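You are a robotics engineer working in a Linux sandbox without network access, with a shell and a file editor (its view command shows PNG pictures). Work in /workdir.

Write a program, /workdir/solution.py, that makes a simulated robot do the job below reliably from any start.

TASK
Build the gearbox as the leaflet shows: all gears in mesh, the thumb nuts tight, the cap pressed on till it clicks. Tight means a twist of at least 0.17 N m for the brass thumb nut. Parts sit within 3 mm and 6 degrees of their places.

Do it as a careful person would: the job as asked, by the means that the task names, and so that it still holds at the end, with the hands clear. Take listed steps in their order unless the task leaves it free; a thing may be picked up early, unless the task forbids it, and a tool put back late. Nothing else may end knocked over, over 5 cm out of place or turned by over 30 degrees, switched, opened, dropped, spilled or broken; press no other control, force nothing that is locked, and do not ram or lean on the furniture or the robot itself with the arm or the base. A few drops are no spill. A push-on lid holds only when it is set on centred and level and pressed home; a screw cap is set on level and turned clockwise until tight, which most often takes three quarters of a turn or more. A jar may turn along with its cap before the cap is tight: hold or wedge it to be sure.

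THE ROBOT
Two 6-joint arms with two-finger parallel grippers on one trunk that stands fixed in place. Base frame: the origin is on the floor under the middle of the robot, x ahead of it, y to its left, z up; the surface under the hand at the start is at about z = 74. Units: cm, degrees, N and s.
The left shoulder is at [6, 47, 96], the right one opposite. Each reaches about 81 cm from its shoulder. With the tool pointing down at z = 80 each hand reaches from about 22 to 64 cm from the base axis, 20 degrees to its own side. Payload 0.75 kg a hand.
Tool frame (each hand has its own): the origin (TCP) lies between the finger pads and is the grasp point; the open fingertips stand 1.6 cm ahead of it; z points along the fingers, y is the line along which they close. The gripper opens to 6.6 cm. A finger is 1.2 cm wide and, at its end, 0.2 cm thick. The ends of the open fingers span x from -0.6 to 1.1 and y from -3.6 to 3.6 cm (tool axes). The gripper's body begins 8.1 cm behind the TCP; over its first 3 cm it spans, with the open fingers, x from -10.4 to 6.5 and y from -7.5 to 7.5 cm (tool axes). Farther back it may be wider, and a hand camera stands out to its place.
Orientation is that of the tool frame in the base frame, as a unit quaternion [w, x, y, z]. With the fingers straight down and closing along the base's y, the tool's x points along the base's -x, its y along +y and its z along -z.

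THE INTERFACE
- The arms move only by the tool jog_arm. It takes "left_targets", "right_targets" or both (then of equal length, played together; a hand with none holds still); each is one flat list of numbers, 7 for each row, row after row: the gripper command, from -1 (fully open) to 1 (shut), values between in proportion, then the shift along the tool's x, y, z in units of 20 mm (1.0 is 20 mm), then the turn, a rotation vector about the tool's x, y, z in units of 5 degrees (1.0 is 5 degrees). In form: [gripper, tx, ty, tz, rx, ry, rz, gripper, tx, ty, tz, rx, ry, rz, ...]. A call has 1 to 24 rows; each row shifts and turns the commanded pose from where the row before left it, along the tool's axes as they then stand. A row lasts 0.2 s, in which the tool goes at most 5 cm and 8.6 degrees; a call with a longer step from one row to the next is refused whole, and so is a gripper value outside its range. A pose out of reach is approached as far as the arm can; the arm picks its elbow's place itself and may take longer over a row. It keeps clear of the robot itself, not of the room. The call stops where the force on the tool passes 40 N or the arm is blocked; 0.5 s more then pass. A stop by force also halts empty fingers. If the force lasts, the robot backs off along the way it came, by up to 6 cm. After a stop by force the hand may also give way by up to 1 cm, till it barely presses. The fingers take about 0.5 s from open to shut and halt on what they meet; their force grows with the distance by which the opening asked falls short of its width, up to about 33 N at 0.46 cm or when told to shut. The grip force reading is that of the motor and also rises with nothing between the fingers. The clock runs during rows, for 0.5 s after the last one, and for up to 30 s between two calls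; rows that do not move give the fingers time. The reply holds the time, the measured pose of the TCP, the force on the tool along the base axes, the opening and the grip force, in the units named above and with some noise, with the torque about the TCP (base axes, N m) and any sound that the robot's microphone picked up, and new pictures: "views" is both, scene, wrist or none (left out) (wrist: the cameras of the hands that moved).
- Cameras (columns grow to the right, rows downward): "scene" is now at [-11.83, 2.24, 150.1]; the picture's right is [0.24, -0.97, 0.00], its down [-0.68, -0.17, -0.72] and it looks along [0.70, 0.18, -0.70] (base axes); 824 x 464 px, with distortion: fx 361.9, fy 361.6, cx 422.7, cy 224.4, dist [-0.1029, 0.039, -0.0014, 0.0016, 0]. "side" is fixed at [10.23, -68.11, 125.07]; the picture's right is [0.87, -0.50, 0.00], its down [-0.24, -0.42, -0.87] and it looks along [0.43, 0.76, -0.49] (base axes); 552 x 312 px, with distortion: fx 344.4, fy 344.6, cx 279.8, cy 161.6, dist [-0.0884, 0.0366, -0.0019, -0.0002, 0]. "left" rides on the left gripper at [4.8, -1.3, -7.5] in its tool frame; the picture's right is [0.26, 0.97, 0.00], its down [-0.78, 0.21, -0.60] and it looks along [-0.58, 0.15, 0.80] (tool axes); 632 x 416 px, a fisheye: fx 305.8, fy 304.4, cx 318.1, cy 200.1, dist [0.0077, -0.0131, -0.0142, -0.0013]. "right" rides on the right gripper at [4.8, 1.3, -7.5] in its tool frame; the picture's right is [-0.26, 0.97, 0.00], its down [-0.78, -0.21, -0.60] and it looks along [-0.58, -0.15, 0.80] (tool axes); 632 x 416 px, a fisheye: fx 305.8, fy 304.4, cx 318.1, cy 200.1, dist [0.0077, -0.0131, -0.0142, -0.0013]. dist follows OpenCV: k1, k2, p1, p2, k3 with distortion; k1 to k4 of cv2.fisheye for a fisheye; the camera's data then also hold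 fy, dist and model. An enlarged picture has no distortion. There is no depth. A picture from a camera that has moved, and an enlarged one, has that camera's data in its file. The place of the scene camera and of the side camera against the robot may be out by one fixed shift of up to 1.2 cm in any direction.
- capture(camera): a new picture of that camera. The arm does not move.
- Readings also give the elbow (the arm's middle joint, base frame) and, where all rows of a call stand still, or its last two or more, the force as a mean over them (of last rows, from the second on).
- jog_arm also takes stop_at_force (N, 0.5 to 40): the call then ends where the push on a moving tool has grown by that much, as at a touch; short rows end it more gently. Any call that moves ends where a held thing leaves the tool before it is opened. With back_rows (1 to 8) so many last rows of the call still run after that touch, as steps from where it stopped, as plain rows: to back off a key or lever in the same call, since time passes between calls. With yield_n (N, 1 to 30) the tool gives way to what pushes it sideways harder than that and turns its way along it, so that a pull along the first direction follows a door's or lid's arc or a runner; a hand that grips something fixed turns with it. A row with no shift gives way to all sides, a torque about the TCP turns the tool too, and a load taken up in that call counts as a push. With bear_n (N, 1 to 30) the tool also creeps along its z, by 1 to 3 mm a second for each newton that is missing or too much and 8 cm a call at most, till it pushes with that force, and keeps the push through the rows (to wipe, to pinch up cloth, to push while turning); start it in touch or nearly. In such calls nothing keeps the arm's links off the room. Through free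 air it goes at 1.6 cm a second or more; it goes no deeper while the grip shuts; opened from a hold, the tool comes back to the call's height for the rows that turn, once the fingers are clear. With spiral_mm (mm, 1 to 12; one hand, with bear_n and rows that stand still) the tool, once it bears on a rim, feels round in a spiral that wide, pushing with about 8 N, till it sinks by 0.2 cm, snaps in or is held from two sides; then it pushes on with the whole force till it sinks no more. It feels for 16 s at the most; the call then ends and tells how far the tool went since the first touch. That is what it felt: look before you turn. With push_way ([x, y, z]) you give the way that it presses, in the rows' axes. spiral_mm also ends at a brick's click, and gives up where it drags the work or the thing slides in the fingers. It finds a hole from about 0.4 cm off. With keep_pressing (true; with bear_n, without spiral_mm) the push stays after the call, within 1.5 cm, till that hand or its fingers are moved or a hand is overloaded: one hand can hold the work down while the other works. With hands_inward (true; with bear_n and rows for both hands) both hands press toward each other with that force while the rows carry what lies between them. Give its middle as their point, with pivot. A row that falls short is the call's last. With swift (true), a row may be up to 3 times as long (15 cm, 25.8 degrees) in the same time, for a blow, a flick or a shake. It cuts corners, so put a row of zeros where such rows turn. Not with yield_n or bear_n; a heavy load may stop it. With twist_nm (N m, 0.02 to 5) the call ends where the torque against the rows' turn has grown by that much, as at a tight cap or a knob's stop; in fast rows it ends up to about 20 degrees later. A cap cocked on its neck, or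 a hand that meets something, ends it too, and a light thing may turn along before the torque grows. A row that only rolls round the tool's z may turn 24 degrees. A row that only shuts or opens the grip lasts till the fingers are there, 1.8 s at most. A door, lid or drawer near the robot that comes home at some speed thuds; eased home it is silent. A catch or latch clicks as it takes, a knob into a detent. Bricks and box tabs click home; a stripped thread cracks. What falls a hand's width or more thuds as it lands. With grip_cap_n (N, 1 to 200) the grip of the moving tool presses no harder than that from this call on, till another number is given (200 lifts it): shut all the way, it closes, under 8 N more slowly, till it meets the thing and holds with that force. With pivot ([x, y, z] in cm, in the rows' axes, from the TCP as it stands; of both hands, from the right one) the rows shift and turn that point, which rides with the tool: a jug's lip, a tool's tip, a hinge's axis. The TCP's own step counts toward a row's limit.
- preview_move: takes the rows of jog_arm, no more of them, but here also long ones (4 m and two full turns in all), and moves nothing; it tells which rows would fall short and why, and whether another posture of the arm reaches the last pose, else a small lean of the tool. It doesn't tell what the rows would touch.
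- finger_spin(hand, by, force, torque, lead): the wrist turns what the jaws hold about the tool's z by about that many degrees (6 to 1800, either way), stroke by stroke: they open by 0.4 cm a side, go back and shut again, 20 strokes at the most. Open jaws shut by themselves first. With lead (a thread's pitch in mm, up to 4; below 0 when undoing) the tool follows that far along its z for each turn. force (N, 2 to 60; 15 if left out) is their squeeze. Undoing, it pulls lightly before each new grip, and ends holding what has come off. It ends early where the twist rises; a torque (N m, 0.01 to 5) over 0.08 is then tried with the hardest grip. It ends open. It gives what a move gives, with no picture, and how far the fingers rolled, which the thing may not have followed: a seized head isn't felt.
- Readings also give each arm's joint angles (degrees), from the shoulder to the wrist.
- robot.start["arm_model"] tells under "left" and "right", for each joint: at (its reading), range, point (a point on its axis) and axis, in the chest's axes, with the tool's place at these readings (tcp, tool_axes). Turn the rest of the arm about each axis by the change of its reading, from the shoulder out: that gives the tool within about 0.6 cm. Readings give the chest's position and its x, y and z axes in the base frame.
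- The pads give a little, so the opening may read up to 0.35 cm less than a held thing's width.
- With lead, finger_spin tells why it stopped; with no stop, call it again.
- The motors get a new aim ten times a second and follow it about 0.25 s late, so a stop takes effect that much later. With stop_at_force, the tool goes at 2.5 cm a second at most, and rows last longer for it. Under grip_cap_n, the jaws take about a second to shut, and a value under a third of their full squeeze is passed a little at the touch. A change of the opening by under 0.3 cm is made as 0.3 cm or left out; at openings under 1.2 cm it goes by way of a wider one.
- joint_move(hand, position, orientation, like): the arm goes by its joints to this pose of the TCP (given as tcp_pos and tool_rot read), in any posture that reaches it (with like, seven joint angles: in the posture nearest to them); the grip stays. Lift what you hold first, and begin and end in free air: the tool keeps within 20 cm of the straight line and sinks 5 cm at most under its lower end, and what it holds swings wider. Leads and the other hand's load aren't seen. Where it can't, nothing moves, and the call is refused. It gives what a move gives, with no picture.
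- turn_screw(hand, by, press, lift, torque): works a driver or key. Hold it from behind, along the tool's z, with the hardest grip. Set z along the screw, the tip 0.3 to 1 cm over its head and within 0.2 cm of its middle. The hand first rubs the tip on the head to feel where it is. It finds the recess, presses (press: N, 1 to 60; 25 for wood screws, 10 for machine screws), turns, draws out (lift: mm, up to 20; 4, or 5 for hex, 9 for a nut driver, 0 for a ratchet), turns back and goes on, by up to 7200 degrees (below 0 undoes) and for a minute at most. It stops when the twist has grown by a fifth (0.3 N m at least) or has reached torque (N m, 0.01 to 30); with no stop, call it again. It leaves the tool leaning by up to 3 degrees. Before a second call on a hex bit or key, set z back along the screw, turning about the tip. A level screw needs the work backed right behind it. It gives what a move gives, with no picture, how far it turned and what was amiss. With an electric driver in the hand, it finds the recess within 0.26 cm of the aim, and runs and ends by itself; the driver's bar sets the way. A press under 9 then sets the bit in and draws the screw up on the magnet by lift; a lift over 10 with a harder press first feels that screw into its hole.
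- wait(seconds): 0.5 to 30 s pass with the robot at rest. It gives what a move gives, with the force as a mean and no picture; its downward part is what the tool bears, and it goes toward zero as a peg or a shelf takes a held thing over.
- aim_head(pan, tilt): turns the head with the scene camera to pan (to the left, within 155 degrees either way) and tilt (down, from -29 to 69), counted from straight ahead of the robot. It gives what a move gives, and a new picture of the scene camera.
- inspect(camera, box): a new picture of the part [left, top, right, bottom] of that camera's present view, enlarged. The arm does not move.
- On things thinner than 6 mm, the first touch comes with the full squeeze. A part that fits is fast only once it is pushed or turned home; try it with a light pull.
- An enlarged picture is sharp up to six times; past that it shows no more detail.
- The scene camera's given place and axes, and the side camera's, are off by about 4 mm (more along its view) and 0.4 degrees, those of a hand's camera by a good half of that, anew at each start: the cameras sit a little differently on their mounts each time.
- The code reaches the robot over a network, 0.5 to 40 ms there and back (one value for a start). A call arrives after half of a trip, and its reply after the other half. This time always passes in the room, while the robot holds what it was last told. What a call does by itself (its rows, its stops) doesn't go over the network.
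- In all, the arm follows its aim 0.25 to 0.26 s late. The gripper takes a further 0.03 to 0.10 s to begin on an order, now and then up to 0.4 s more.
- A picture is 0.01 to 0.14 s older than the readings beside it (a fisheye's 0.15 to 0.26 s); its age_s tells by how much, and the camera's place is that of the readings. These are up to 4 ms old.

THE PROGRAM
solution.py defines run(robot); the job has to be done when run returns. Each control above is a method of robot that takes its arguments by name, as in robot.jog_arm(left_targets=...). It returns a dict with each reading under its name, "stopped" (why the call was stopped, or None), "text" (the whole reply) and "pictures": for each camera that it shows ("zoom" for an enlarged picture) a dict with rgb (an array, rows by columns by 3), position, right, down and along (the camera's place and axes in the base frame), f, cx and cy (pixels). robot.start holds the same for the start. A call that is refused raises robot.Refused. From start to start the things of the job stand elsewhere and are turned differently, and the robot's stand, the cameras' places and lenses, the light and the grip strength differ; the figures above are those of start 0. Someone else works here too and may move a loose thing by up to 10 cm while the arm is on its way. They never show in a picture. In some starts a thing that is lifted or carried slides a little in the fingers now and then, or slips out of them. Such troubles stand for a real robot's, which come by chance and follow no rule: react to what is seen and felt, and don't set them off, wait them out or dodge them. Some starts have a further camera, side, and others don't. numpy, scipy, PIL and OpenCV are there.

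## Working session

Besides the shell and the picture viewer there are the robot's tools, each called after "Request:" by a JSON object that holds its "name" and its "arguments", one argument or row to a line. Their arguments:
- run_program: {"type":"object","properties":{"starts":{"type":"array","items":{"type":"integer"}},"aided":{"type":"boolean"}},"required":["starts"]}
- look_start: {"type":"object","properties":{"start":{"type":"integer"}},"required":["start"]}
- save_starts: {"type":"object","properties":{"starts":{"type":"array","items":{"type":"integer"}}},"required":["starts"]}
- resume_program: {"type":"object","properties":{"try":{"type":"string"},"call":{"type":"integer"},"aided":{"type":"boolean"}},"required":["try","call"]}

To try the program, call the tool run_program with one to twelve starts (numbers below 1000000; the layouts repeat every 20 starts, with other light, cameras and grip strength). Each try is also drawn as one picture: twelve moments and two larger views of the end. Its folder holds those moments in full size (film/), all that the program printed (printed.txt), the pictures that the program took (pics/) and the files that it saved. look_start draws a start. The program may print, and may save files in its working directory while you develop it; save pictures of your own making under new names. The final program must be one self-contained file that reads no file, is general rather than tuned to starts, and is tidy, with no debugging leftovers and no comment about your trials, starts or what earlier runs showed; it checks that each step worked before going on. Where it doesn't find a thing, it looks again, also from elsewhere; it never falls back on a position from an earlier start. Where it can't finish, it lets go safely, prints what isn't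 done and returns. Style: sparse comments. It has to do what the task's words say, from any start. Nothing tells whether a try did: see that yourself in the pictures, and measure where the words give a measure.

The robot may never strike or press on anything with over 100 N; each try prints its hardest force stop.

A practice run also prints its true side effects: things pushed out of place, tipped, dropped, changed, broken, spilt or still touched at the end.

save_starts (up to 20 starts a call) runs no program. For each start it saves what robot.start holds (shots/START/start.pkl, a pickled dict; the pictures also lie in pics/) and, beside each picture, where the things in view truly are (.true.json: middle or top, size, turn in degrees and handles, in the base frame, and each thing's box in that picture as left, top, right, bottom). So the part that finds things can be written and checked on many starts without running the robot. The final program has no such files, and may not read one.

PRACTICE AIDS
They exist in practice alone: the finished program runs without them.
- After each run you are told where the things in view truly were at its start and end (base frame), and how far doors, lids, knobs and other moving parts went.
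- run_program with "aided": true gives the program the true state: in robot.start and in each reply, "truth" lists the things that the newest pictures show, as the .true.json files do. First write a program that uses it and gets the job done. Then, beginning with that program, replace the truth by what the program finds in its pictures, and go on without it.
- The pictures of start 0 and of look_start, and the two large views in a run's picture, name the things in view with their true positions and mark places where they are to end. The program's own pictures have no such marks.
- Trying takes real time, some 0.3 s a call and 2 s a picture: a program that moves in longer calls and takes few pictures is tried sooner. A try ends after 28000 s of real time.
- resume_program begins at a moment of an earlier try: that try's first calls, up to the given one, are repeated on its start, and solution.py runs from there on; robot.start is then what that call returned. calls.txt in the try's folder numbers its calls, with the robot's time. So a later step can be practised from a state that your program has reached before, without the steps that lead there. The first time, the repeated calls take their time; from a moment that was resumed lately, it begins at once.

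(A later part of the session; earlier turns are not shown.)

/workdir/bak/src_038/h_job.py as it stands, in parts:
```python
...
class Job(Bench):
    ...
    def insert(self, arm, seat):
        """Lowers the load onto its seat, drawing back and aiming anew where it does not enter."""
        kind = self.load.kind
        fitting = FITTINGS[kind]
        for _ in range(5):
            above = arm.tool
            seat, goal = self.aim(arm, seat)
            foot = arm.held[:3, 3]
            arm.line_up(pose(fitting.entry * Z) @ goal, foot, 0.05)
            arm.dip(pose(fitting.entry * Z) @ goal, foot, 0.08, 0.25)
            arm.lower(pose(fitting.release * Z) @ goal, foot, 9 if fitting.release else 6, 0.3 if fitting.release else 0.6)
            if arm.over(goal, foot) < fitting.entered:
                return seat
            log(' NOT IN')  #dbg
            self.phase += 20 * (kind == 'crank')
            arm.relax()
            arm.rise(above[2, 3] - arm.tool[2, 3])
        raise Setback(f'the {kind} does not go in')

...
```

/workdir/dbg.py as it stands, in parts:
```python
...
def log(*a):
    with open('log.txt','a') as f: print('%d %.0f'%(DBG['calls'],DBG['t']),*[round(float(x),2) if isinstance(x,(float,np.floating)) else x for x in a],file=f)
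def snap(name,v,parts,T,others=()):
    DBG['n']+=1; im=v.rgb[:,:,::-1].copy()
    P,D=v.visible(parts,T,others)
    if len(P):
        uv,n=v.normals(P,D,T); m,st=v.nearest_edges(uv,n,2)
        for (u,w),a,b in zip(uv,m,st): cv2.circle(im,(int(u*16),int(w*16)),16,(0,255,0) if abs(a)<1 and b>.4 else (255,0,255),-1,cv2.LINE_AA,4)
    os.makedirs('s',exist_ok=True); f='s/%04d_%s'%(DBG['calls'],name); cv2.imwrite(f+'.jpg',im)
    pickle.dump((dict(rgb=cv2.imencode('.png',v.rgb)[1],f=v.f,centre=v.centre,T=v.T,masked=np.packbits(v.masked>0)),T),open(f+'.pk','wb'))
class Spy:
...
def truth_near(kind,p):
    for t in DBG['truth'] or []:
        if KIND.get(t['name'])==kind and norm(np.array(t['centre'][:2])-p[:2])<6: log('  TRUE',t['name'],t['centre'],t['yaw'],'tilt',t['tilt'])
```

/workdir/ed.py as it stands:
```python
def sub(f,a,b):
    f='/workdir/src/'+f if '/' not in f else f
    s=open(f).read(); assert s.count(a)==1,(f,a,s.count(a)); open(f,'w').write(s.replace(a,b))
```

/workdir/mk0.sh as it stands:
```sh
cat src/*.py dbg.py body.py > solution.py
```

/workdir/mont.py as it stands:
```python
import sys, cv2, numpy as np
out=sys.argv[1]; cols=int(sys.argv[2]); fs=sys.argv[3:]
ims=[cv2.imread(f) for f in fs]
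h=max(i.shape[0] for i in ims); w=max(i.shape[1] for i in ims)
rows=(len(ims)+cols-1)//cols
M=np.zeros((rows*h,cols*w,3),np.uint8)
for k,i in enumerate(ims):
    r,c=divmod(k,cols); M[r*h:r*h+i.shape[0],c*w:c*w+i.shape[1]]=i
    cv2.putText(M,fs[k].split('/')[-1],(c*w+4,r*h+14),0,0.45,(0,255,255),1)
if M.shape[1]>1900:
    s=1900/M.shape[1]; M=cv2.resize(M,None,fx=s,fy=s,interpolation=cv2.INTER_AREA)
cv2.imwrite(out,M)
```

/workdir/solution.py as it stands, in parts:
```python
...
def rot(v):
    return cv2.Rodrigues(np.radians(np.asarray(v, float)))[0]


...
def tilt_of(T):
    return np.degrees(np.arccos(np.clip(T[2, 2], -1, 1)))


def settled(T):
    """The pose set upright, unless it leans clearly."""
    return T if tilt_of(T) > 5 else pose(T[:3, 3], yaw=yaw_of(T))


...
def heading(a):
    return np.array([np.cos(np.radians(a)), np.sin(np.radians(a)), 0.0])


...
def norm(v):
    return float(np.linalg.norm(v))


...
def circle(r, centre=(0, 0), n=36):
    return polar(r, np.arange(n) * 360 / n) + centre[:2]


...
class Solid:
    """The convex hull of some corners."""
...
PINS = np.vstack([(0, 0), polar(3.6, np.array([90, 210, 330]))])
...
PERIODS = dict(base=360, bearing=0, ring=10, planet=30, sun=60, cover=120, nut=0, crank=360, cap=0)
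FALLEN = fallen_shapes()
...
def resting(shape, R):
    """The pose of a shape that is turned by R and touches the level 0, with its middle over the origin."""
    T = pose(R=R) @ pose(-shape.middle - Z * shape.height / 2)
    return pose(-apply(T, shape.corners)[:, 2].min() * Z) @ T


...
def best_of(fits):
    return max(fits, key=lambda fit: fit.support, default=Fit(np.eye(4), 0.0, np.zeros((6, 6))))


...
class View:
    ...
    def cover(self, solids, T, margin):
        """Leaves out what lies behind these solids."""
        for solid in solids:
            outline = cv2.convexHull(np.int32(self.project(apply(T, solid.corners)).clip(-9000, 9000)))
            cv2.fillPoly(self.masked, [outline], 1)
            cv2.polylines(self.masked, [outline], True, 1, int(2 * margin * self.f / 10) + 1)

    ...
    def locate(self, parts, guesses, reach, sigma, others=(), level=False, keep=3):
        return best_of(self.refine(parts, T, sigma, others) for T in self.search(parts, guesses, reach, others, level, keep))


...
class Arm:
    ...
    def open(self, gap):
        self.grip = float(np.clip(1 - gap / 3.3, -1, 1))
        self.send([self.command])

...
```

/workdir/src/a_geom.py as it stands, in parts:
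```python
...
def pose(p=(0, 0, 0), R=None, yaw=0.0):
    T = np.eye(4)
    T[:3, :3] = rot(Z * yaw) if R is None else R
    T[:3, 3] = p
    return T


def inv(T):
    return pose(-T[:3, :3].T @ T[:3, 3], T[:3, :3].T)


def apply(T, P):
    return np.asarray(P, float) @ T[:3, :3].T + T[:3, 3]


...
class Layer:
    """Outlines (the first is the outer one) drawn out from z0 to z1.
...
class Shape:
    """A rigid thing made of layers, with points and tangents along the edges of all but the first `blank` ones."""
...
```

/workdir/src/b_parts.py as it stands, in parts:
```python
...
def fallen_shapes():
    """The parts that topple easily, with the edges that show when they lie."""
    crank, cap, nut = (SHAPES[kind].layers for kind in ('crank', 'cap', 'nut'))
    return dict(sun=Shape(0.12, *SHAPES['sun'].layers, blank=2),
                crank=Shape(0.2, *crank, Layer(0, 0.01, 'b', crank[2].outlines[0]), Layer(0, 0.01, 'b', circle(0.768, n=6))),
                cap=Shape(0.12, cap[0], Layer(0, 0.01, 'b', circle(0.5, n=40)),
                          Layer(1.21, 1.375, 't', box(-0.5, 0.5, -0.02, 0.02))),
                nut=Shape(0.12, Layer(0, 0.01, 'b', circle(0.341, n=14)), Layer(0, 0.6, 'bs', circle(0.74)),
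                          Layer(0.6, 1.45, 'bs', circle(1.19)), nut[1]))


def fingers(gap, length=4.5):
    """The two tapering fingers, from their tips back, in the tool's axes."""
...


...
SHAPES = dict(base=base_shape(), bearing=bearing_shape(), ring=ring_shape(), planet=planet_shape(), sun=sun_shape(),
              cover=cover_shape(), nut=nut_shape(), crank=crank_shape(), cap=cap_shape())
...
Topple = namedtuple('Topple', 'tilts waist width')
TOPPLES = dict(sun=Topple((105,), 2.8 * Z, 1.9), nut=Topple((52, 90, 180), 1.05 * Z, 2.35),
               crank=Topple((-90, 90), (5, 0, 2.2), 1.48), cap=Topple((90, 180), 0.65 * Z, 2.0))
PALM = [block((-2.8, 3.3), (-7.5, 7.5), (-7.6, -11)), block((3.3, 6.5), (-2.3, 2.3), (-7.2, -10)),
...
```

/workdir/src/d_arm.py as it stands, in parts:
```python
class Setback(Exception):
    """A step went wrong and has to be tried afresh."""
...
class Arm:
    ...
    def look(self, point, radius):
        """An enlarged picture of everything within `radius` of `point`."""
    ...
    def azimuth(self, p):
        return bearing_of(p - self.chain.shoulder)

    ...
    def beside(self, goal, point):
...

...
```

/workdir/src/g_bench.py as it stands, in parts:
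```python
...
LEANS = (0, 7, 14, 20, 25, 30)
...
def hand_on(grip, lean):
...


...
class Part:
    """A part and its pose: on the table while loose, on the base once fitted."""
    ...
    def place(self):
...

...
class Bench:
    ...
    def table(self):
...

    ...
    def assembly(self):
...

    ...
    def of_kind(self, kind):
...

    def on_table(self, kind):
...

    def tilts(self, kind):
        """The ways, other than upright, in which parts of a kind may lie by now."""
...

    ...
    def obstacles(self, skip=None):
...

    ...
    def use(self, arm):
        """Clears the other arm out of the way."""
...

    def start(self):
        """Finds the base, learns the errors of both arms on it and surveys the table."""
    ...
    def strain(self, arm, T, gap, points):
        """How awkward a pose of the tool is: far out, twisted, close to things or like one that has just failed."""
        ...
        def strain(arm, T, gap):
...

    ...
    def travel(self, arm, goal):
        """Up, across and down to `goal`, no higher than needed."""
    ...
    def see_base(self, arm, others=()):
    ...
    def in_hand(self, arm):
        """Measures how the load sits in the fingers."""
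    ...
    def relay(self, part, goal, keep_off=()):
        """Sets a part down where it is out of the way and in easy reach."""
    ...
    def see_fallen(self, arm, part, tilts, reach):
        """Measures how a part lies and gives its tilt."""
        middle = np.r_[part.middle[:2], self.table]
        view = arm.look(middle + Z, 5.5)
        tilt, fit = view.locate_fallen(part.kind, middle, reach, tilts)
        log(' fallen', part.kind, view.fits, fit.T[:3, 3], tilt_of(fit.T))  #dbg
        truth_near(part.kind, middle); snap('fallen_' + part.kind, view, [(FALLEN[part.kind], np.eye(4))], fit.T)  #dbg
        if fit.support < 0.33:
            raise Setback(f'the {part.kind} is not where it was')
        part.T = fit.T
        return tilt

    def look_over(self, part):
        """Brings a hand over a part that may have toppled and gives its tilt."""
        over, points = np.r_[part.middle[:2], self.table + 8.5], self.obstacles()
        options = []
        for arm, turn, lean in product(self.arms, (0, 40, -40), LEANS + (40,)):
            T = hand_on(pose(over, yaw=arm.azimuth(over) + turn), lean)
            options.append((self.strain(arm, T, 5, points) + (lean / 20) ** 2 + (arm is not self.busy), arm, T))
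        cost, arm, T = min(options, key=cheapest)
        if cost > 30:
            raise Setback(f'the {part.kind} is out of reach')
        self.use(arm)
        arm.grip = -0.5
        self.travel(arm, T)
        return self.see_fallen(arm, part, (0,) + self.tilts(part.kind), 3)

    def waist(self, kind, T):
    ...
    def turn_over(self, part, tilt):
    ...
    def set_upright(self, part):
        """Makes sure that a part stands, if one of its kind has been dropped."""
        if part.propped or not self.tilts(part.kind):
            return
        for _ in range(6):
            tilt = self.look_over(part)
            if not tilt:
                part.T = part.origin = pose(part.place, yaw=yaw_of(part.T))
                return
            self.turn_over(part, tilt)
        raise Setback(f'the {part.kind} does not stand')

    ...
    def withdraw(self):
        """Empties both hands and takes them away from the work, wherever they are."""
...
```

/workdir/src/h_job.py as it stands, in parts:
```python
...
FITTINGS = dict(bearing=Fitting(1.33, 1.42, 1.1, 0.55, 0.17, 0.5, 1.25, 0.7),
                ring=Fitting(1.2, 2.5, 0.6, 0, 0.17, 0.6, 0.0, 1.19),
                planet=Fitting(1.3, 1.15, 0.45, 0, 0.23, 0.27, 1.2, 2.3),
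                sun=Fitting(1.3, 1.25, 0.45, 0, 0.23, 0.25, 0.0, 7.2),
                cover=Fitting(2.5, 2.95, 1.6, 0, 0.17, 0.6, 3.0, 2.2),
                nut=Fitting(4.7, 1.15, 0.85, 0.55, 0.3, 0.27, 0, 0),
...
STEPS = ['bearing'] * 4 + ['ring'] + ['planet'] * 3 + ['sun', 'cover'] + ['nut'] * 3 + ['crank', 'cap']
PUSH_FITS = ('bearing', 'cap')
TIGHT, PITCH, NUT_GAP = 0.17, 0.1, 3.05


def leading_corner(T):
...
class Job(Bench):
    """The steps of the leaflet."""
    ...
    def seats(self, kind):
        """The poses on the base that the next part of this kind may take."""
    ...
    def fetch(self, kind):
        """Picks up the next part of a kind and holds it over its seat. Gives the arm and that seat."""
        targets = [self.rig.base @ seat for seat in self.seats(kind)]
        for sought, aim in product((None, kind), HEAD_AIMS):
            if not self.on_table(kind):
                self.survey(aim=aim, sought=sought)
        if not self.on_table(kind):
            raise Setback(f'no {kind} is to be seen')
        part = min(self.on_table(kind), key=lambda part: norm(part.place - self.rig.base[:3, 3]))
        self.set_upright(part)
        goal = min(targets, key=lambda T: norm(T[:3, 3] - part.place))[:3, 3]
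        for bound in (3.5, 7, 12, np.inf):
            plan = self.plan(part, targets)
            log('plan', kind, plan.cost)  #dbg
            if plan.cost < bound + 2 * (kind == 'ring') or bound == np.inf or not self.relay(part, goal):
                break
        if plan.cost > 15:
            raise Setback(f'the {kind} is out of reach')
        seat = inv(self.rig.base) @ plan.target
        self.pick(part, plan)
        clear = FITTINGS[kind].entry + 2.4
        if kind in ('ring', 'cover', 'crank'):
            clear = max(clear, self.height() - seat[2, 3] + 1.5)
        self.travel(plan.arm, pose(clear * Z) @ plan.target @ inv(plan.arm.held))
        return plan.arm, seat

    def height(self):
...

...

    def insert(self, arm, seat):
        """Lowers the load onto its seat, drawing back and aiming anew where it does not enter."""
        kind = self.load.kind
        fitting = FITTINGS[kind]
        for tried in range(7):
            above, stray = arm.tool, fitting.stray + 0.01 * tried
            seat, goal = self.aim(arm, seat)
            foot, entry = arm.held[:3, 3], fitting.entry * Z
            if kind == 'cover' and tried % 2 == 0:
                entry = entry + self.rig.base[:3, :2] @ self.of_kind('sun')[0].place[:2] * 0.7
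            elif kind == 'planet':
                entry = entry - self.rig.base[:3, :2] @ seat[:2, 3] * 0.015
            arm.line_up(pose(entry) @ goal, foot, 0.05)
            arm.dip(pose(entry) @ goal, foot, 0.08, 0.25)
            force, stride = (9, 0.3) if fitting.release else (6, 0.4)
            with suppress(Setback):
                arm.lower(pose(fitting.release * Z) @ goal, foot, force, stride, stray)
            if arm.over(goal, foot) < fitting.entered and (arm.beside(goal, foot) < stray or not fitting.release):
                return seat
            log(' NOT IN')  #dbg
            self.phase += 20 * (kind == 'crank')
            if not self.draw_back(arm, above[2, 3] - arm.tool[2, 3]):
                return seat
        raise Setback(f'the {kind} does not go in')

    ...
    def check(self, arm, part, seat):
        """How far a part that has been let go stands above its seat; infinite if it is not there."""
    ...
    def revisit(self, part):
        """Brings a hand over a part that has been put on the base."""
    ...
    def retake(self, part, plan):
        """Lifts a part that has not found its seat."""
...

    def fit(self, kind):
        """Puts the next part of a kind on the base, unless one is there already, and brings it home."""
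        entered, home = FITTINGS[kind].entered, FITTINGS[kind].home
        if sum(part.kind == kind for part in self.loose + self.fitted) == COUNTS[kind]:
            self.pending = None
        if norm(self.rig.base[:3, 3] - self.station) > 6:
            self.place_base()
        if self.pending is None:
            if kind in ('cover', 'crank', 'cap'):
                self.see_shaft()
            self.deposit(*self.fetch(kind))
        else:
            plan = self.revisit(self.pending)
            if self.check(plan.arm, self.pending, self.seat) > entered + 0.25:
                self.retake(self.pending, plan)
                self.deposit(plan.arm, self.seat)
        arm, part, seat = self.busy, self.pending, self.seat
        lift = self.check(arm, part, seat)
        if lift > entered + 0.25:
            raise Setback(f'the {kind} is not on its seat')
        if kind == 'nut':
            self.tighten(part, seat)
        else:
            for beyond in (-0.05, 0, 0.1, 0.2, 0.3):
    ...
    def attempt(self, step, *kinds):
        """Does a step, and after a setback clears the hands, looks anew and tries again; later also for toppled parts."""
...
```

```bash
cd /workdir; cat > /tmp/e1.py <<'EOF'
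import sys; sys.path.insert(0,'/workdir')
from ed import sub
sub('h_job.py','''    def insert(self, arm, seat):
''','''    def threaded(self, arm, seat):
        """Whether a small part has gone down its guide rather than up in the fingers."""
        fitting = FITTINGS[self.load.kind]
        with suppress(Setback):
            self.in_hand(arm)
        log(' threaded', self.load.kind, (inv(self.rig.base @ seat) @ arm.tool @ arm.held)[:3, 3])  #dbg
        return (inv(self.rig.base @ seat) @ arm.tool @ arm.held)[2, 3] < (fitting.entry + fitting.entered) / 2

    def insert(self, arm, seat):
''')
sub('h_job.py','''            if arm.over(goal, foot) < fitting.entered and (arm.beside(goal, foot) < stray or not fitting.release):
                return seat
''','''            if arm.over(goal, foot) < fitting.entered:
                if not fitting.release or arm.beside(goal, foot) < stray and self.threaded(arm, seat):
                    return seat
''')
sub('b_parts.py','''    """The parts that topple easily, with the edges that show when they lie."""
    crank, cap, nut = (SHAPES[kind].layers for kind in ('crank', 'cap', 'nut'))
    return dict(sun=Shape(0.12, *SHAPES['sun'].layers, blank=2),
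''','''    """The small parts, with the edges that show when they lie."""
    bearing, crank, cap, nut = (SHAPES[kind].layers for kind in ('bearing', 'crank', 'cap', 'nut'))
    return dict(sun=Shape(0.12, *SHAPES['sun'].layers, blank=2), planet=SHAPES['planet'],
                bearing=Shape(0.12, *bearing, *[Layer(0, 0.01, 'b', *face.outlines) for face in bearing]),
''')
sub('b_parts.py','''TOPPLES = dict(sun=Topple((105,), 2.8 * Z, 1.9), nut=Topple((52, 90, 180), 1.05 * Z, 2.35),
''','''TOPPLES = dict(sun=Topple((105,), 2.8 * Z, 1.9), nut=Topple((52, 90, 180), 1.05 * Z, 2.35), bearing=Topple((), 0.35 * Z, 2.2),
''')
sub('g_bench.py','''        middle = np.r_[part.middle[:2], self.table]
        view = arm.look(middle + Z, 5.5)
''','''        lowest = apply(part.T, part.shape.corners)[:, 2].min()
        middle = np.r_[part.middle[:2], lowest if part is self.stray else self.table]
        view = arm.look(middle + Z, 5.5)
''')
sub('g_bench.py','''    def look_over(self, part):
        """Brings a hand over a part that may have toppled and gives its tilt."""
        over, points = np.r_[part.middle[:2], self.table + 8.5], self.obstacles()
        options = []
        for arm, turn, lean in product(self.arms, (0, 40, -40), LEANS + (40,)):
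            T = hand_on(pose(over, yaw=arm.azimuth(over) + turn), lean)
            options.append((self.strain(arm, T, 5, points) + (lean / 20) ** 2 + (arm is not self.busy), arm, T))
        cost, arm, T = min(options, key=cheapest)
        if cost > 30:
            raise Setback(f'the {part.kind} is out of reach')
        self.use(arm)
        arm.grip = -0.5
        self.travel(arm, T)
        return self.see_fallen(arm, part, (0,) + self.tilts(part.kind), 3)
''','''    def hover(self, place, height, sides=(0, 40, -40)):
        """Brings a hand that high over a place on the table, turned to one of these sides, and gives its arm."""
        over, points = np.r_[place[:2], self.table + height], self.obstacles()
        options = []
        for arm, turn, lean in product(self.arms, sides, LEANS + (40,)):
            T = hand_on(pose(over, yaw=arm.azimuth(over) + turn), lean)
            options.append((self.strain(arm, T, 5, points) + (lean / 20) ** 2 + (arm is not self.busy), arm, T))
        cost, arm, T = min(options, key=cheapest)
        if cost > 30:
            raise Setback('no hand gets there to look')
        self.use(arm)
        arm.grip = -0.5
        self.travel(arm, T)
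        return arm
''')
sub('g_bench.py','''            tilt = self.look_over(part)
''','''            tilt = self.see_fallen(self.hover(part.middle, 8.5), part, (0,) + self.tilts(part.kind), 3)
''')
EOF
python3 /tmp/e1.py; grep -n "look_over" -r src
```

```text
(no output)
```

```bash
cd /workdir; cat > /tmp/e2.py <<'EOF'
import sys; sys.path.insert(0,'/workdir')
from ed import sub
sub('g_bench.py','''lowest if part is self.stray else self.table]''','''lowest if lowest > self.table + 0.8 else self.table]''')
sub('h_job.py','''    def fit(self, kind):
''','''    def find_astray(self, arm, kind):
        """The best fit of a part that lies anyhow on the assembly."""
        view, base, shape = self.see_base(arm), self.rig.base, FALLEN[kind]
        parts, sigma = [(shape, np.eye(4))], [0.5, 0.5, 0.6, 8, 8, 6 if PERIODS[kind] else 0.01]
        alike = [Solid(apply(part.T, shape.corners)) for part in self.of_kind(kind)]
        leans = [rot(tilt * heading(a)) for tilt in range(0, ASTRAY[kind] + 1, 15)
                 for a in range(0, 360 if tilt % 180 else 1, 20)]
        rests = [resting(shape, R @ rot(a * Z)) for R in leans for a in range(0, PERIODS[kind] or 1, 8)]
        view.cover(alike, base, 0.05)
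        rough = []
        for place in apply(base, np.c_[np.vstack([(0, 0), circle(4.2, n=6)]), np.zeros(7)]):
            guesses = [pose(place + level * Z) @ T for level in np.arange(1.2, self.height() - 2, 1.5) for T in rests]
            rough.append(view.locate(parts, guesses, 2.4, sigma, level=True, keep=8))
        fits = []
        for T, _, _ in sorted(rough, key=lambda fit: -fit.support)[:3]:
            middle = apply(T, Z * shape.height / 2)
            view = arm.look(middle, shape.radius + 1.5)
            view.cover(alike, base, 0.05)
            swings = [pose(middle, rot(swing)) @ pose(-middle) for swing in product(*[(-8, 0, 8)] * 3)]
            guesses = [pose(nearer * view.T[:3, 2]) @ swing @ T for swing in swings for nearer in (-0.6, 0, 0.6)]
            fits.append(view.locate(parts, guesses, 0.6, sigma, keep=10))
            log(' astray', kind, [round(f.support, 2) for f in rough], fits[-1].support, apply(fits[-1].T, Z * shape.height / 2), tilt_of(fits[-1].T))  #dbg
            snap('astray%d' % len(fits), view, parts, fits[-1].T)  #dbg
        truth_near(kind, base[:2, 3])  #dbg
        return best_of(fits)

    def retrieve(self, kind):
        """Looks from several sides for a part that lies astray on the assembly and puts it back on the table."""
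        for side in (0, 60, -60) if kind in ASTRAY else ():
            fit = self.find_astray(self.hover(self.rig.base[:3, 3], self.height() + 4, (side, side / 2)), kind)
            if fit.support > 0.5:
                break
        else:
            return
        part, tilt = Part(kind, settled(fit.T)), tilt_of(fit.T)
        if tilt < 20 and any(norm((self.rig.base @ seat - fit.T)[:2, 3]) < 0.5 for seat in self.seats(kind)):
            return
        self.pending = None
        self.dropped.add(kind)
        self.loose.append(part)
        if tilt < 12 or kind == 'planet':
            self.relay(part, self.rig.base[:3, 3])
        else:
            self.turn_over(part, tilt)
        raise Setback(f'the {kind} lay astray on the gearbox')

    def fit(self, kind):
''')
sub('h_job.py','''            if self.check(plan.arm, self.pending, self.seat) > entered + 0.25:
                self.retake(self.pending, plan)
''','''            lift = self.check(plan.arm, self.pending, self.seat)
            if lift == np.inf:
                self.retrieve(kind)
                plan = self.revisit(self.pending)
            if lift > entered + 0.25:
                self.retake(self.pending, plan)
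''')
sub('h_job.py','''        if not self.on_table(kind):
            raise Setback(f'no {kind} is to be seen')
''','''        if not self.on_table(kind):
            self.retrieve(kind)
            raise Setback(f'no {kind} is to be seen')
''')
sub('h_job.py','''PUSH_FITS = ('bearing', 'cap')
''','''PUSH_FITS = ('bearing', 'cap')
# The parts that may come to lie on the assembly off their seats, and how far they may be tilted there.
ASTRAY = dict(bearing=90, planet=30, nut=180, cap=180)
''')
EOF
python3 /tmp/e2.py
cat > body.py <<'EOF'
def run(robot):
    st0=pickle.load(open('/workdir/shots/233/start.pkl','rb'))
    robot=Spy(robot); st=dict(robot.start); st['arm_model']=st0['arm_model']; st['chest position']=st0['chest position']
    st['pictures']={s:robot.capture(camera=s)['pictures'][s] for s in ('left','right')}; robot.start=st
    job=Job(robot); job.fitted=[Part('bearing',pose(np.r_[p,1.33])) for p in PINS[1:]]
    try:
        job.attempt(job.start); job.station=job.rig.base[:3,3]
        job.seat=pose((0,0,1.33)); job.pending=Part('bearing',pose((0,0,2.3)))
        job.attempt(job.fit,'bearing'); job.withdraw()
    except Exception:
        import traceback; log('CRASH',traceback.format_exc()); print('CRASH',traceback.format_exc()[-300:])
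EOF
sh mk0.sh; python3 -m py_compile solution.py; ls shots | tr '\n' ' '
```

```text
0 1 10 11 12 13 14 15 16 17 18 19 2 221 3 4 5 6 7 8 9 
```

Request:
{"name": "save_starts", "arguments": {
  "starts": [233]
}}

```text
shots/233: start.pkl, pics/000_scene.true.json, pics/000_right.true.json, pics/000_left.true.json, pics/000_side.true.json
```

Request:
{"name": "resume_program", "arguments": {
  "try": "061_start233",
  "call": 442,
  "aided": true
}}

```text
start 233: the program ran to its end; ended at 1019 s after 556 calls; force stops 0; side effects: none; picture: runs/067_start233/film.png
truly, at the start (base frame, cm): gearbox base middle [53.1, 8.0, 76.9], turned -81.0 degrees; skate bearing middle [29.3, -3.8, 75.5], turned -90.0 degrees; skate bearing middle [29.3, -9.2, 75.5], turned -90.0 degrees; skate bearing middle [29.2, -14.6, 75.5], turned -90.0 degrees; skate bearing middle [29.2, -20.0, 75.5], turned -90.0 degrees; ring gear middle [52.8, 25.9, 74.6], turned -89.0 degrees; planet gear middle [31.8, 31.2, 75.1], turned -86.0 degrees; planet gear middle [54.9, 37.2, 75.1], turned -22.0 degrees; planet gear middle [32.5, 23.3, 75.1], turned 107.0 degrees; sun gear middle [42.2, 28.9, 77.6], turned -82.0 degrees; three-armed cover middle [55.0, -12.1, 75.1], turned 10.0 degrees; hand crank middle [33.5, 13.7, 75.7], turned -73.0 degrees; brass thumb nut middle [36.5, -1.6, 74.8], turned -99.0 degrees; brass thumb nut middle [44.4, -20.5, 74.8], turned -172.0 degrees; brass thumb nut middle [37.3, -7.9, 74.8], turned 51.0 degrees; shaft cap middle [39.4, 12.0, 74.7], turned -112.0 degrees
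truly, at the end (base frame, cm): gearbox base middle [39.5, -0.3, 76.9], turned -80.0 degrees; skate bearing middle [38.5, -5.0, 75.7], turned -140.0 degrees; skate bearing middle [37.5, 1.1, 75.7], turned -95.0 degrees; skate bearing middle [43.3, -1.0, 75.7], turned -95.0 degrees; skate bearing middle [40.1, -0.7, 76.3], turned -144.0 degrees; ring gear middle [52.8, 25.9, 74.6], turned -89.0 degrees; planet gear middle [31.8, 31.2, 75.1], turned -86.0 degrees; planet gear middle [54.9, 37.2, 75.1], turned -22.0 degrees; planet gear middle [32.5, 23.3, 75.1], turned 107.0 degrees; sun gear middle [42.2, 28.9, 77.6], turned -82.0 degrees; three-armed cover middle [55.0, -12.1, 75.1], turned 10.0 degrees; hand crank middle [33.5, 13.7, 75.7], turned -73.0 degrees; brass thumb nut middle [41.8, -13.2, 74.8], turned -117.0 degrees; brass thumb nut middle [44.4, -20.5, 74.8], turned -172.0 degrees; brass thumb nut middle [36.7, -17.3, 74.8], turned 52.0 degrees; shaft cap middle [40.1, 17.6, 74.7], turned -126.0 degrees
setback: the fingers missed
setback: the bearing is out of reach
setback: the bearing is out of reach
setback: the bearing is not where it was
setback: the fingers missed
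setback: the bearing is not where it was
setback: the fingers missed
setback: the bearing is not where it was
setback: the bearing is not where it was
setback: the bearing is not where it was
CRASH Traceback (most recent call last):
  File "solution.py", line 2253, in run
    job.attempt(job.fit,'bearing'); job.withdraw()
    ~~~~~~~~~~~^^^^^^^^^^^^^^^^^^^
  File "solution.py", line 2166, in attempt
    raise Setback('it failed again and again')
<run_path>.Setback: it failed again and again
```

```bash
cd /workdir; grep -v "   line\|   lower\|travel\|TRUE.* 75.7\]" runs/067_start233/log.txt | cut -c1-220 | head -90; ls runs/067_start233/s | grep jpg | head -40 | tr '\n' ' '
```

```text
1 0   TEXT ['taken']
2 0   TEXT ['taken']
26 483 calibrated left 4 0.89 [ 1.53  0.19 -0.05 -6.53  0.21  0.84  0.14  0.06 -0.23 -0.09  0.17 -0.32 -0.08 -0.04 -0.01] [ 40.22  -1.    74.2  -79.89]
42 503 calibrated right 4 0.77 [-0.08 -0.07 -0.21  1.3  -0.9  -3.86 -0.06  0.   -0.19  0.01  0.05  0.03  0.03  0.2   0.03] [ 40.17  -1.19  74.12 -79.87]
50 508  find_base 0.79 0.79 [-0.25 -0.06 -0.27  0.02  0.03 -0.64] [-0.26 -0.06 -0.26  0.02  0.03 -0.64]
50 508  find_base 0.79 0.79 [ 0.    0.   -0.    0.01  0.01 -0.03] [ 0.    0.   -0.    0.01  0.01 -0.03]
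50 508 survey [('ring', [53.0, 26.6]), ('cover', [55.0, -10.3]), ('sun', [42.3, 29.5]), ('crank', [33.0, 16.3]), ('planet', [54.9, 37.9]), ('planet', [32.6, 23.8]), ('planet', [31.9, 31.7]), ('cap', [40.2, 18.2]), ('nut'
53 520  base 0.69 [-0.   -0.02  0.01]
53 520  measure bearing 0.16 [ 0.01  0.    0.98  0.06  0.09 -0.  ]
53 520   TRUE skate bearing [40.3, -0.8, 76.3] -139.0 tilt 58 [74.9, 77.6]
53 520  place bearing [0.   0.   1.33] 0.0
56 525  base 0.73 [-0.01  0.01  0.02]
58 530  astray bearing [np.float64(0.6), np.float64(0.41), np.float64(0.41), np.float64(0.48), np.float64(0.63), np.float64(0.35), np.float64(0.56)] 0.72 [41.16  3.99 78.24] 56.67
60 531  astray bearing [np.float64(0.6), np.float64(0.41), np.float64(0.41), np.float64(0.48), np.float64(0.63), np.float64(0.35), np.float64(0.56)] 0.59 [40.46 -0.32 76.52] 58.28
62 532  astray bearing [np.float64(0.6), np.float64(0.41), np.float64(0.41), np.float64(0.48), np.float64(0.63), np.float64(0.35), np.float64(0.56)] 0.48 [38.68 -4.74 75.46] 9.31
62 532   TRUE skate bearing [40.3, -0.8, 76.3] -139.0 tilt 58
62 532 TURN bearing 56.67 cost 2.89 left yaw 280.12 lean 25 to 35.0 [44.4  13.81 75.64] [23.91 35.83 51.37] [43.08 57.08 65.28]
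66 542  fallen bearing {np.float64(56.671112632972765): 0.36} [41.21  3.26 78.02] 54.3
66 542   TRUE skate bearing [40.3, -0.8, 76.3] -139.0 tilt 58
73 547  dip [-0.41  0.4   1.32]
74 548  gap 0.48 [1.36 1.85 1.83]
74 548 SETBACK the fingers missed
87 558  find_base 0.79 0.79 [-0.13 -0.07 -0.    0.01  0.01  0.51] [-0.14 -0.07 -0.    0.01  0.01  0.47]
87 558 survey [('ring', [53.0, 26.6]), ('cover', [55.0, -10.3]), ('sun', [42.3, 29.5]), ('crank', [33.0, 16.3]), ('planet', [54.9, 37.9]), ('planet', [32.6, 23.8]), ('planet', [31.9, 31.7]), ('bearing', [66.8, 16.0]), ('
87 558 plan bearing 15.12
87 558 SETBACK the bearing is out of reach
96 566  find_base 0.79 0.79 [-0.13 -0.07 -0.    0.01  0.01  0.48] [-0.14 -0.07 -0.    0.01  0.01  0.47]
96 566 survey [('ring', [53.0, 26.6]), ('cover', [55.0, -10.3]), ('sun', [42.3, 29.5]), ('crank', [33.0, 16.3]), ('planet', [54.9, 37.9]), ('planet', [32.6, 23.8]), ('planet', [31.9, 31.7]), ('bearing', [66.8, 16.0]), ('
96 566 plan bearing 15.11
96 566 SETBACK the bearing is out of reach
105 573  find_base 0.79 0.79 [-0.13 -0.07 -0.    0.01  0.01  0.48] [-0.14 -0.07 -0.    0.01  0.01  0.47]
105 573 survey [('ring', [53.0, 26.6]), ('cover', [55.0, -10.3]), ('sun', [42.3, 29.5]), ('crank', [33.0, 16.3]), ('planet', [54.9, 37.9]), ('planet', [32.6, 23.8]), ('planet', [31.9, 31.7]), ('cap', [40.2, 18.2]), ('nut
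112 579  find_base 0.79 0.79 [-0.13 -0.07 -0.    0.02  0.01  0.54] [-0.14 -0.07 -0.    0.01  0.01  0.48]
112 579 survey [('ring', [53.0, 26.6]), ('cover', [55.0, -10.3]), ('sun', [42.3, 29.5]), ('crank', [33.0, 16.3]), ('planet', [54.9, 37.9]), ('planet', [32.6, 23.8]), ('planet', [31.9, 31.7]), ('cap', [40.2, 18.2]), ('nut
119 585  find_base 0.79 0.79 [-0.24 -0.01 -0.    0.03  0.01  0.62] [-0.24 -0.01 -0.    0.03  0.01  0.62]
119 585 survey [('ring', [52.9, 26.6]), ('cover', [54.8, -10.2]), ('sun', [42.2, 29.5]), ('crank', [32.9, 16.4]), ('planet', [54.8, 37.9]), ('planet', [32.5, 23.8]), ('planet', [31.8, 31.8]), ('cap', [40.1, 18.2]), ('nut
126 591  find_base 0.78 0.78 [ 0.04 -0.03  0.01  0.04 -0.05  0.53] [ 0.04 -0.03  0.01  0.04 -0.05  0.53]
126 591 survey [('ring', [53.2, 26.6]), ('cover', [55.1, -10.2]), ('sun', [42.5, 29.5]), ('crank', [33.2, 16.4]), ('planet', [55.2, 38.0]), ('cap', [40.4, 18.2]), ('nut', [37.2, -16.8]), ('nut', [42.3, -12.6]), ('nut', [
133 596  find_base 0.79 0.79 [-0.14 -0.06 -0.    0.01  0.02  0.49] [-0.14 -0.06 -0.    0.02  0.02  0.53]
133 596   seek bearing [34.   13.75] 0.41 0.3 [35.53 12.1  74.51] 24.17
133 596   seek bearing [54.   37.25] 0.04 0.45 [56.39 38.67 74.12] 1.91
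133 596 survey [('ring', [53.0, 26.6]), ('cover', [55.0, -10.2]), ('sun', [42.3, 29.5]), ('crank', [33.0, 16.4]), ('planet', [31.9, 31.7]), ('planet', [54.9, 37.9]), ('planet', [32.6, 23.8]), ('cap', [40.2, 18.2]), ('nut
140 602  find_base 0.8 0.8 [-0.24 -0.02 -0.    0.03  0.01  0.62] [-0.24 -0.02 -0.    0.03  0.01  0.62]
140 602   seek bearing [33.75 13.75] 0.41 0.31 [31.69 14.09 74.85] 36.71
140 602 survey [('ring', [52.9, 26.6]), ('cover', [54.9, -10.2]), ('sun', [42.2, 29.5]), ('crank', [32.9, 16.4]), ('planet', [32.5, 23.8]), ('planet', [54.8, 37.9]), ('planet', [31.8, 31.8]), ('cap', [40.1, 18.2]), ('nut
147 608  find_base 0.78 0.78 [ 0.05 -0.03  0.01  0.03 -0.05  0.48] [ 0.05 -0.03  0.01  0.03 -0.05  0.48]
147 608 survey [('ring', [53.2, 26.6]), ('cover', [55.2, -10.2]), ('sun', [42.5, 29.5]), ('crank', [33.2, 16.4]), ('planet', [55.2, 38.0]), ('bearing', [67.0, 16.1]), ('cap', [40.4, 18.2]), ('nut', [37.3, -16.8]), ('nut'
147 608 plan bearing 14.08
147 608 PICK bearing [66.98 16.07 75.32] cost 14.08 left lean 30.0 stretch 57.87 52.77
150 619  spot bearing 0.26 [ 0.22 -0.62  0.01  0.   -0.01  0.  ]
150 619 SETBACK the bearing is not where it was
162 629  find_base 0.79 0.79 [-0.13 -0.07 -0.    0.01  0.01  0.53] [-0.13 -0.07 -0.    0.01  0.01  0.49]
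162 629 survey [('ring', [53.0, 26.6]), ('cover', [55.0, -10.2]), ('sun', [42.3, 29.5]), ('crank', [33.0, 16.4]), ('planet', [31.9, 31.7]), ('planet', [54.9, 37.9]), ('planet', [32.6, 23.8]), ('cap', [40.2, 18.2]), ('nut
169 634  find_base 0.8 0.8 [-0.13 -0.07 -0.    0.01  0.01  0.52] [-0.13 -0.07 -0.    0.01  0.01  0.52]
169 634 survey [('ring', [53.0, 26.6]), ('cover', [55.0, -10.3]), ('sun', [42.3, 29.5]), ('crank', [33.0, 16.4]), ('planet', [54.9, 37.9]), ('planet', [31.9, 31.7]), ('planet', [32.6, 23.8]), ('cap', [40.2, 18.2]), ('nut
176 640  find_base 0.8 0.8 [-0.24 -0.02 -0.    0.02  0.01  0.58] [-0.24 -0.02 -0.    0.02  0.01  0.58]
176 640 survey [('ring', [52.8, 26.6]), ('cover', [54.8, -10.2]), ('sun', [42.2, 29.5]), ('crank', [32.9, 16.4]), ('planet', [54.8, 37.9]), ('planet', [32.5, 23.8]), ('planet', [31.8, 31.7]), ('cap', [40.1, 18.2]), ('nut
183 646  find_base 0.78 0.78 [ 0.04 -0.03  0.01  0.03 -0.05  0.52] [ 0.04 -0.03  0.01  0.03 -0.05  0.52]
183 646 survey [('ring', [53.2, 26.6]), ('cover', [55.2, -10.2]), ('sun', [42.5, 29.5]), ('crank', [33.2, 16.4]), ('planet', [55.2, 38.0]), ('cap', [40.4, 18.2]), ('nut', [37.2, -16.8]), ('nut', [42.3, -12.6]), ('nut', [
190 651  find_base 0.79 0.79 [-0.14 -0.07 -0.    0.02  0.02  0.56] [-0.14 -0.07 -0.    0.02  0.02  0.56]
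190 651   seek bearing [34.  13.5] 0.41 0.33 [32.97 11.21 74.74] 36.6
190 651 survey [('ring', [53.0, 26.6]), ('cover', [55.0, -10.3]), ('sun', [42.3, 29.5]), ('crank', [33.0, 16.3]), ('planet', [31.9, 31.7]), ('planet', [54.9, 37.9]), ('planet', [32.6, 23.8]), ('cap', [40.2, 18.2]), ('nut
197 657  find_base 0.8 0.79 [-0.23 -0.02 -0.    0.02  0.01  0.57] [-0.23 -0.02 -0.    0.02  0.01  0.57]
197 657   seek bearing [33.75 13.75] 0.42 0.31 [31.69 14.06 74.87] 36.64
197 657   seek bearing [54. 37.] 0.05 0.45 [56.27 38.65 74.12] 1.9
197 657 survey [('ring', [52.9, 26.6]), ('cover', [54.9, -10.2]), ('sun', [42.2, 29.5]), ('crank', [32.9, 16.4]), ('planet', [32.5, 23.8]), ('planet', [54.8, 37.9]), ('planet', [31.8, 31.8]), ('cap', [40.1, 18.2]), ('nut
204 663  find_base 0.78 0.78 [ 0.05 -0.03  0.01  0.03 -0.05  0.49] [ 0.05 -0.03  0.01  0.03 -0.05  0.49]
204 663   seek bearing [34. 14.] 0.41 0.34 [32.9  16.09 74.75] 35.83
204 663   seek bearing [33.25 22.25] 0.05 0.43 [33.79 24.27 74.35] 11.1
204 663   seek bearing [54.25 36.75] 0.03 0.44 [56.64 38.78 74.12] 2.17
204 663 survey [('ring', [53.2, 26.6]), ('cover', [55.2, -10.2]), ('sun', [42.5, 29.5]), ('crank', [33.2, 16.4]), ('planet', [55.2, 38.0]), ('cap', [40.4, 18.2]), ('nut', [37.2, -16.8]), ('nut', [42.3, -12.6]), ('nut', [
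207 673  base 0.73 [-0.16 -0.07  0.48]
209 677  astray bearing [np.float64(0.64), np.float64(0.35), np.float64(0.58), np.float64(0.42), np.float64(0.46), np.float64(0.36), np.float64(0.58)] 0.6 [40.22 -0.26 76.31] 56.6
211 678  astray bearing [np.float64(0.64), np.float64(0.35), np.float64(0.58), np.float64(0.42), np.float64(0.46), np.float64(0.36), np.float64(0.58)] 0.71 [46.37 -3.26 76.55] 52.53
213 679  astray bearing [np.float64(0.64), np.float64(0.35), np.float64(0.58), np.float64(0.42), np.float64(0.46), np.float64(0.36), np.float64(0.58)] 0.42 [38.49 -4.83 75.9 ] 7.4
213 679   TRUE skate bearing [40.0, -0.8, 76.3] -148.0 tilt 56
213 679 TURN bearing 52.53 cost 9.3 right yaw 10.67 lean 15 to 45.0 [ 51.  -19.6  75.9] [11.5  56.24 45.29] [ 62.56  49.97 118.95]
216 683  fallen bearing {np.float64(52.53382463722676): 0.55} [46.33 -3.15 76.23] 56.15
219 686  dip [-0.11 -0.03  1.39]
220 687  gap 0.0 [-0.1  -0.78  0.17]
220 687 SETBACK the fingers missed
233 697  find_base 0.79 0.79 [ 0.02  0.   -0.    0.02  0.02  0.08] [ 0.02  0.   -0.    0.02  0.02  0.08]
233 697 survey [('ring', [53.0, 26.6]), ('cover', [55.0, -10.3]), ('sun', [42.3, 29.5]), ('crank', [33.0, 16.3]), ('planet', [54.9, 37.9]), ('planet', [31.9, 31.7]), ('planet', [32.6, 23.8]), ('cap', [40.2, 18.2]), ('nut
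240 702  find_base 0.79 0.79 [ 0.02 -0.   -0.    0.02  0.01  0.04] [ 0.02 -0.   -0.    0.02  0.01  0.04]
240 702 survey [('ring', [53.0, 26.6]), ('cover', [55.0, -10.3]), ('sun', [42.3, 29.5]), ('crank', [33.0, 16.3]), ('planet', [54.9, 37.9]), ('planet', [32.6, 23.8]), ('planet', [31.9, 31.7]), ('cap', [40.2, 18.1]), ('nut
247 708  find_base 0.79 0.79 [-0.08  0.06 -0.    0.03  0.01  0.17] [-0.08  0.06 -0.    0.03  0.01  0.14]
247 708 survey [('ring', [52.9, 26.6]), ('cover', [54.9, -10.2]), ('sun', [42.2, 29.5]), ('crank', [32.9, 16.4]), ('planet', [54.8, 37.9]), ('planet', [32.5, 23.8]), ('planet', [31.8, 31.8]), ('cap', [40.1, 18.2]), ('nut
254 714  find_base 0.78 0.78 [ 0.2   0.05  0.01  0.03 -0.05  0.02] [ 0.2   0.05  0.01  0.04 -0.05  0.05]
254 714 survey [('ring', [53.2, 26.6]), ('cover', [55.2, -10.2]), ('sun', [42.5, 29.5]), ('crank', [33.2, 16.4]), ('planet', [55.2, 38.0]), ('cap', [40.4, 18.2]), ('nut', [37.3, -16.8]), ('nut', [42.3, -12.6]), ('nut', [
261 720  find_base 0.79 0.79 [ 0.02 -0.   -0.    0.02  0.02  0.04] [ 0.02 -0.   -0.    0.02  0.02  0.04]
0053_base.jpg 0053_mbearing.jpg 0056_base.jpg 0058_astray1.jpg 0060_astray2.jpg 0062_astray3.jpg 0066_fallen_bearing.jpg 0150_spot.jpg 0207_base.jpg 0209_astray1.jpg 0211_astray2.jpg 0213_astray3.jpg 0216_fallen_bearing.jpg 0278_base.jpg 0280_astray1.jpg 0282_astray2.jpg 0284_astray3.jpg 0287_fallen_bearing.jpg 0344_base.jpg 0346_astray1.jpg 0348_astray2.jpg 0350_astray3.jpg 0353_fallen_bearing.jpg 0414_base.jpg 0416_astray1.jpg 0418_astray2.jpg 0420_astray3.jpg 0424_fallen_bearing.jpg 0481_base.jpg 0483_astray1.jpg 0485_astray2.jpg 0487_astray3.jpg 0490_fallen_bearing.jpg 0547_base.jpg 0549_astray1.jpg 0551_astray2.jpg 0553_astray3.jpg 0556_fallen_bearing.jpg 
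```

```bash
cd /workdir/runs/067_start233/s; python3 /workdir/mont.py /workdir/v/a1.png 3 0056_base.jpg 0058_astray1.jpg 0060_astray2.jpg 0207_base.jpg 0209_astray1.jpg 0211_astray2.jpg
```

```text
(no output)
```

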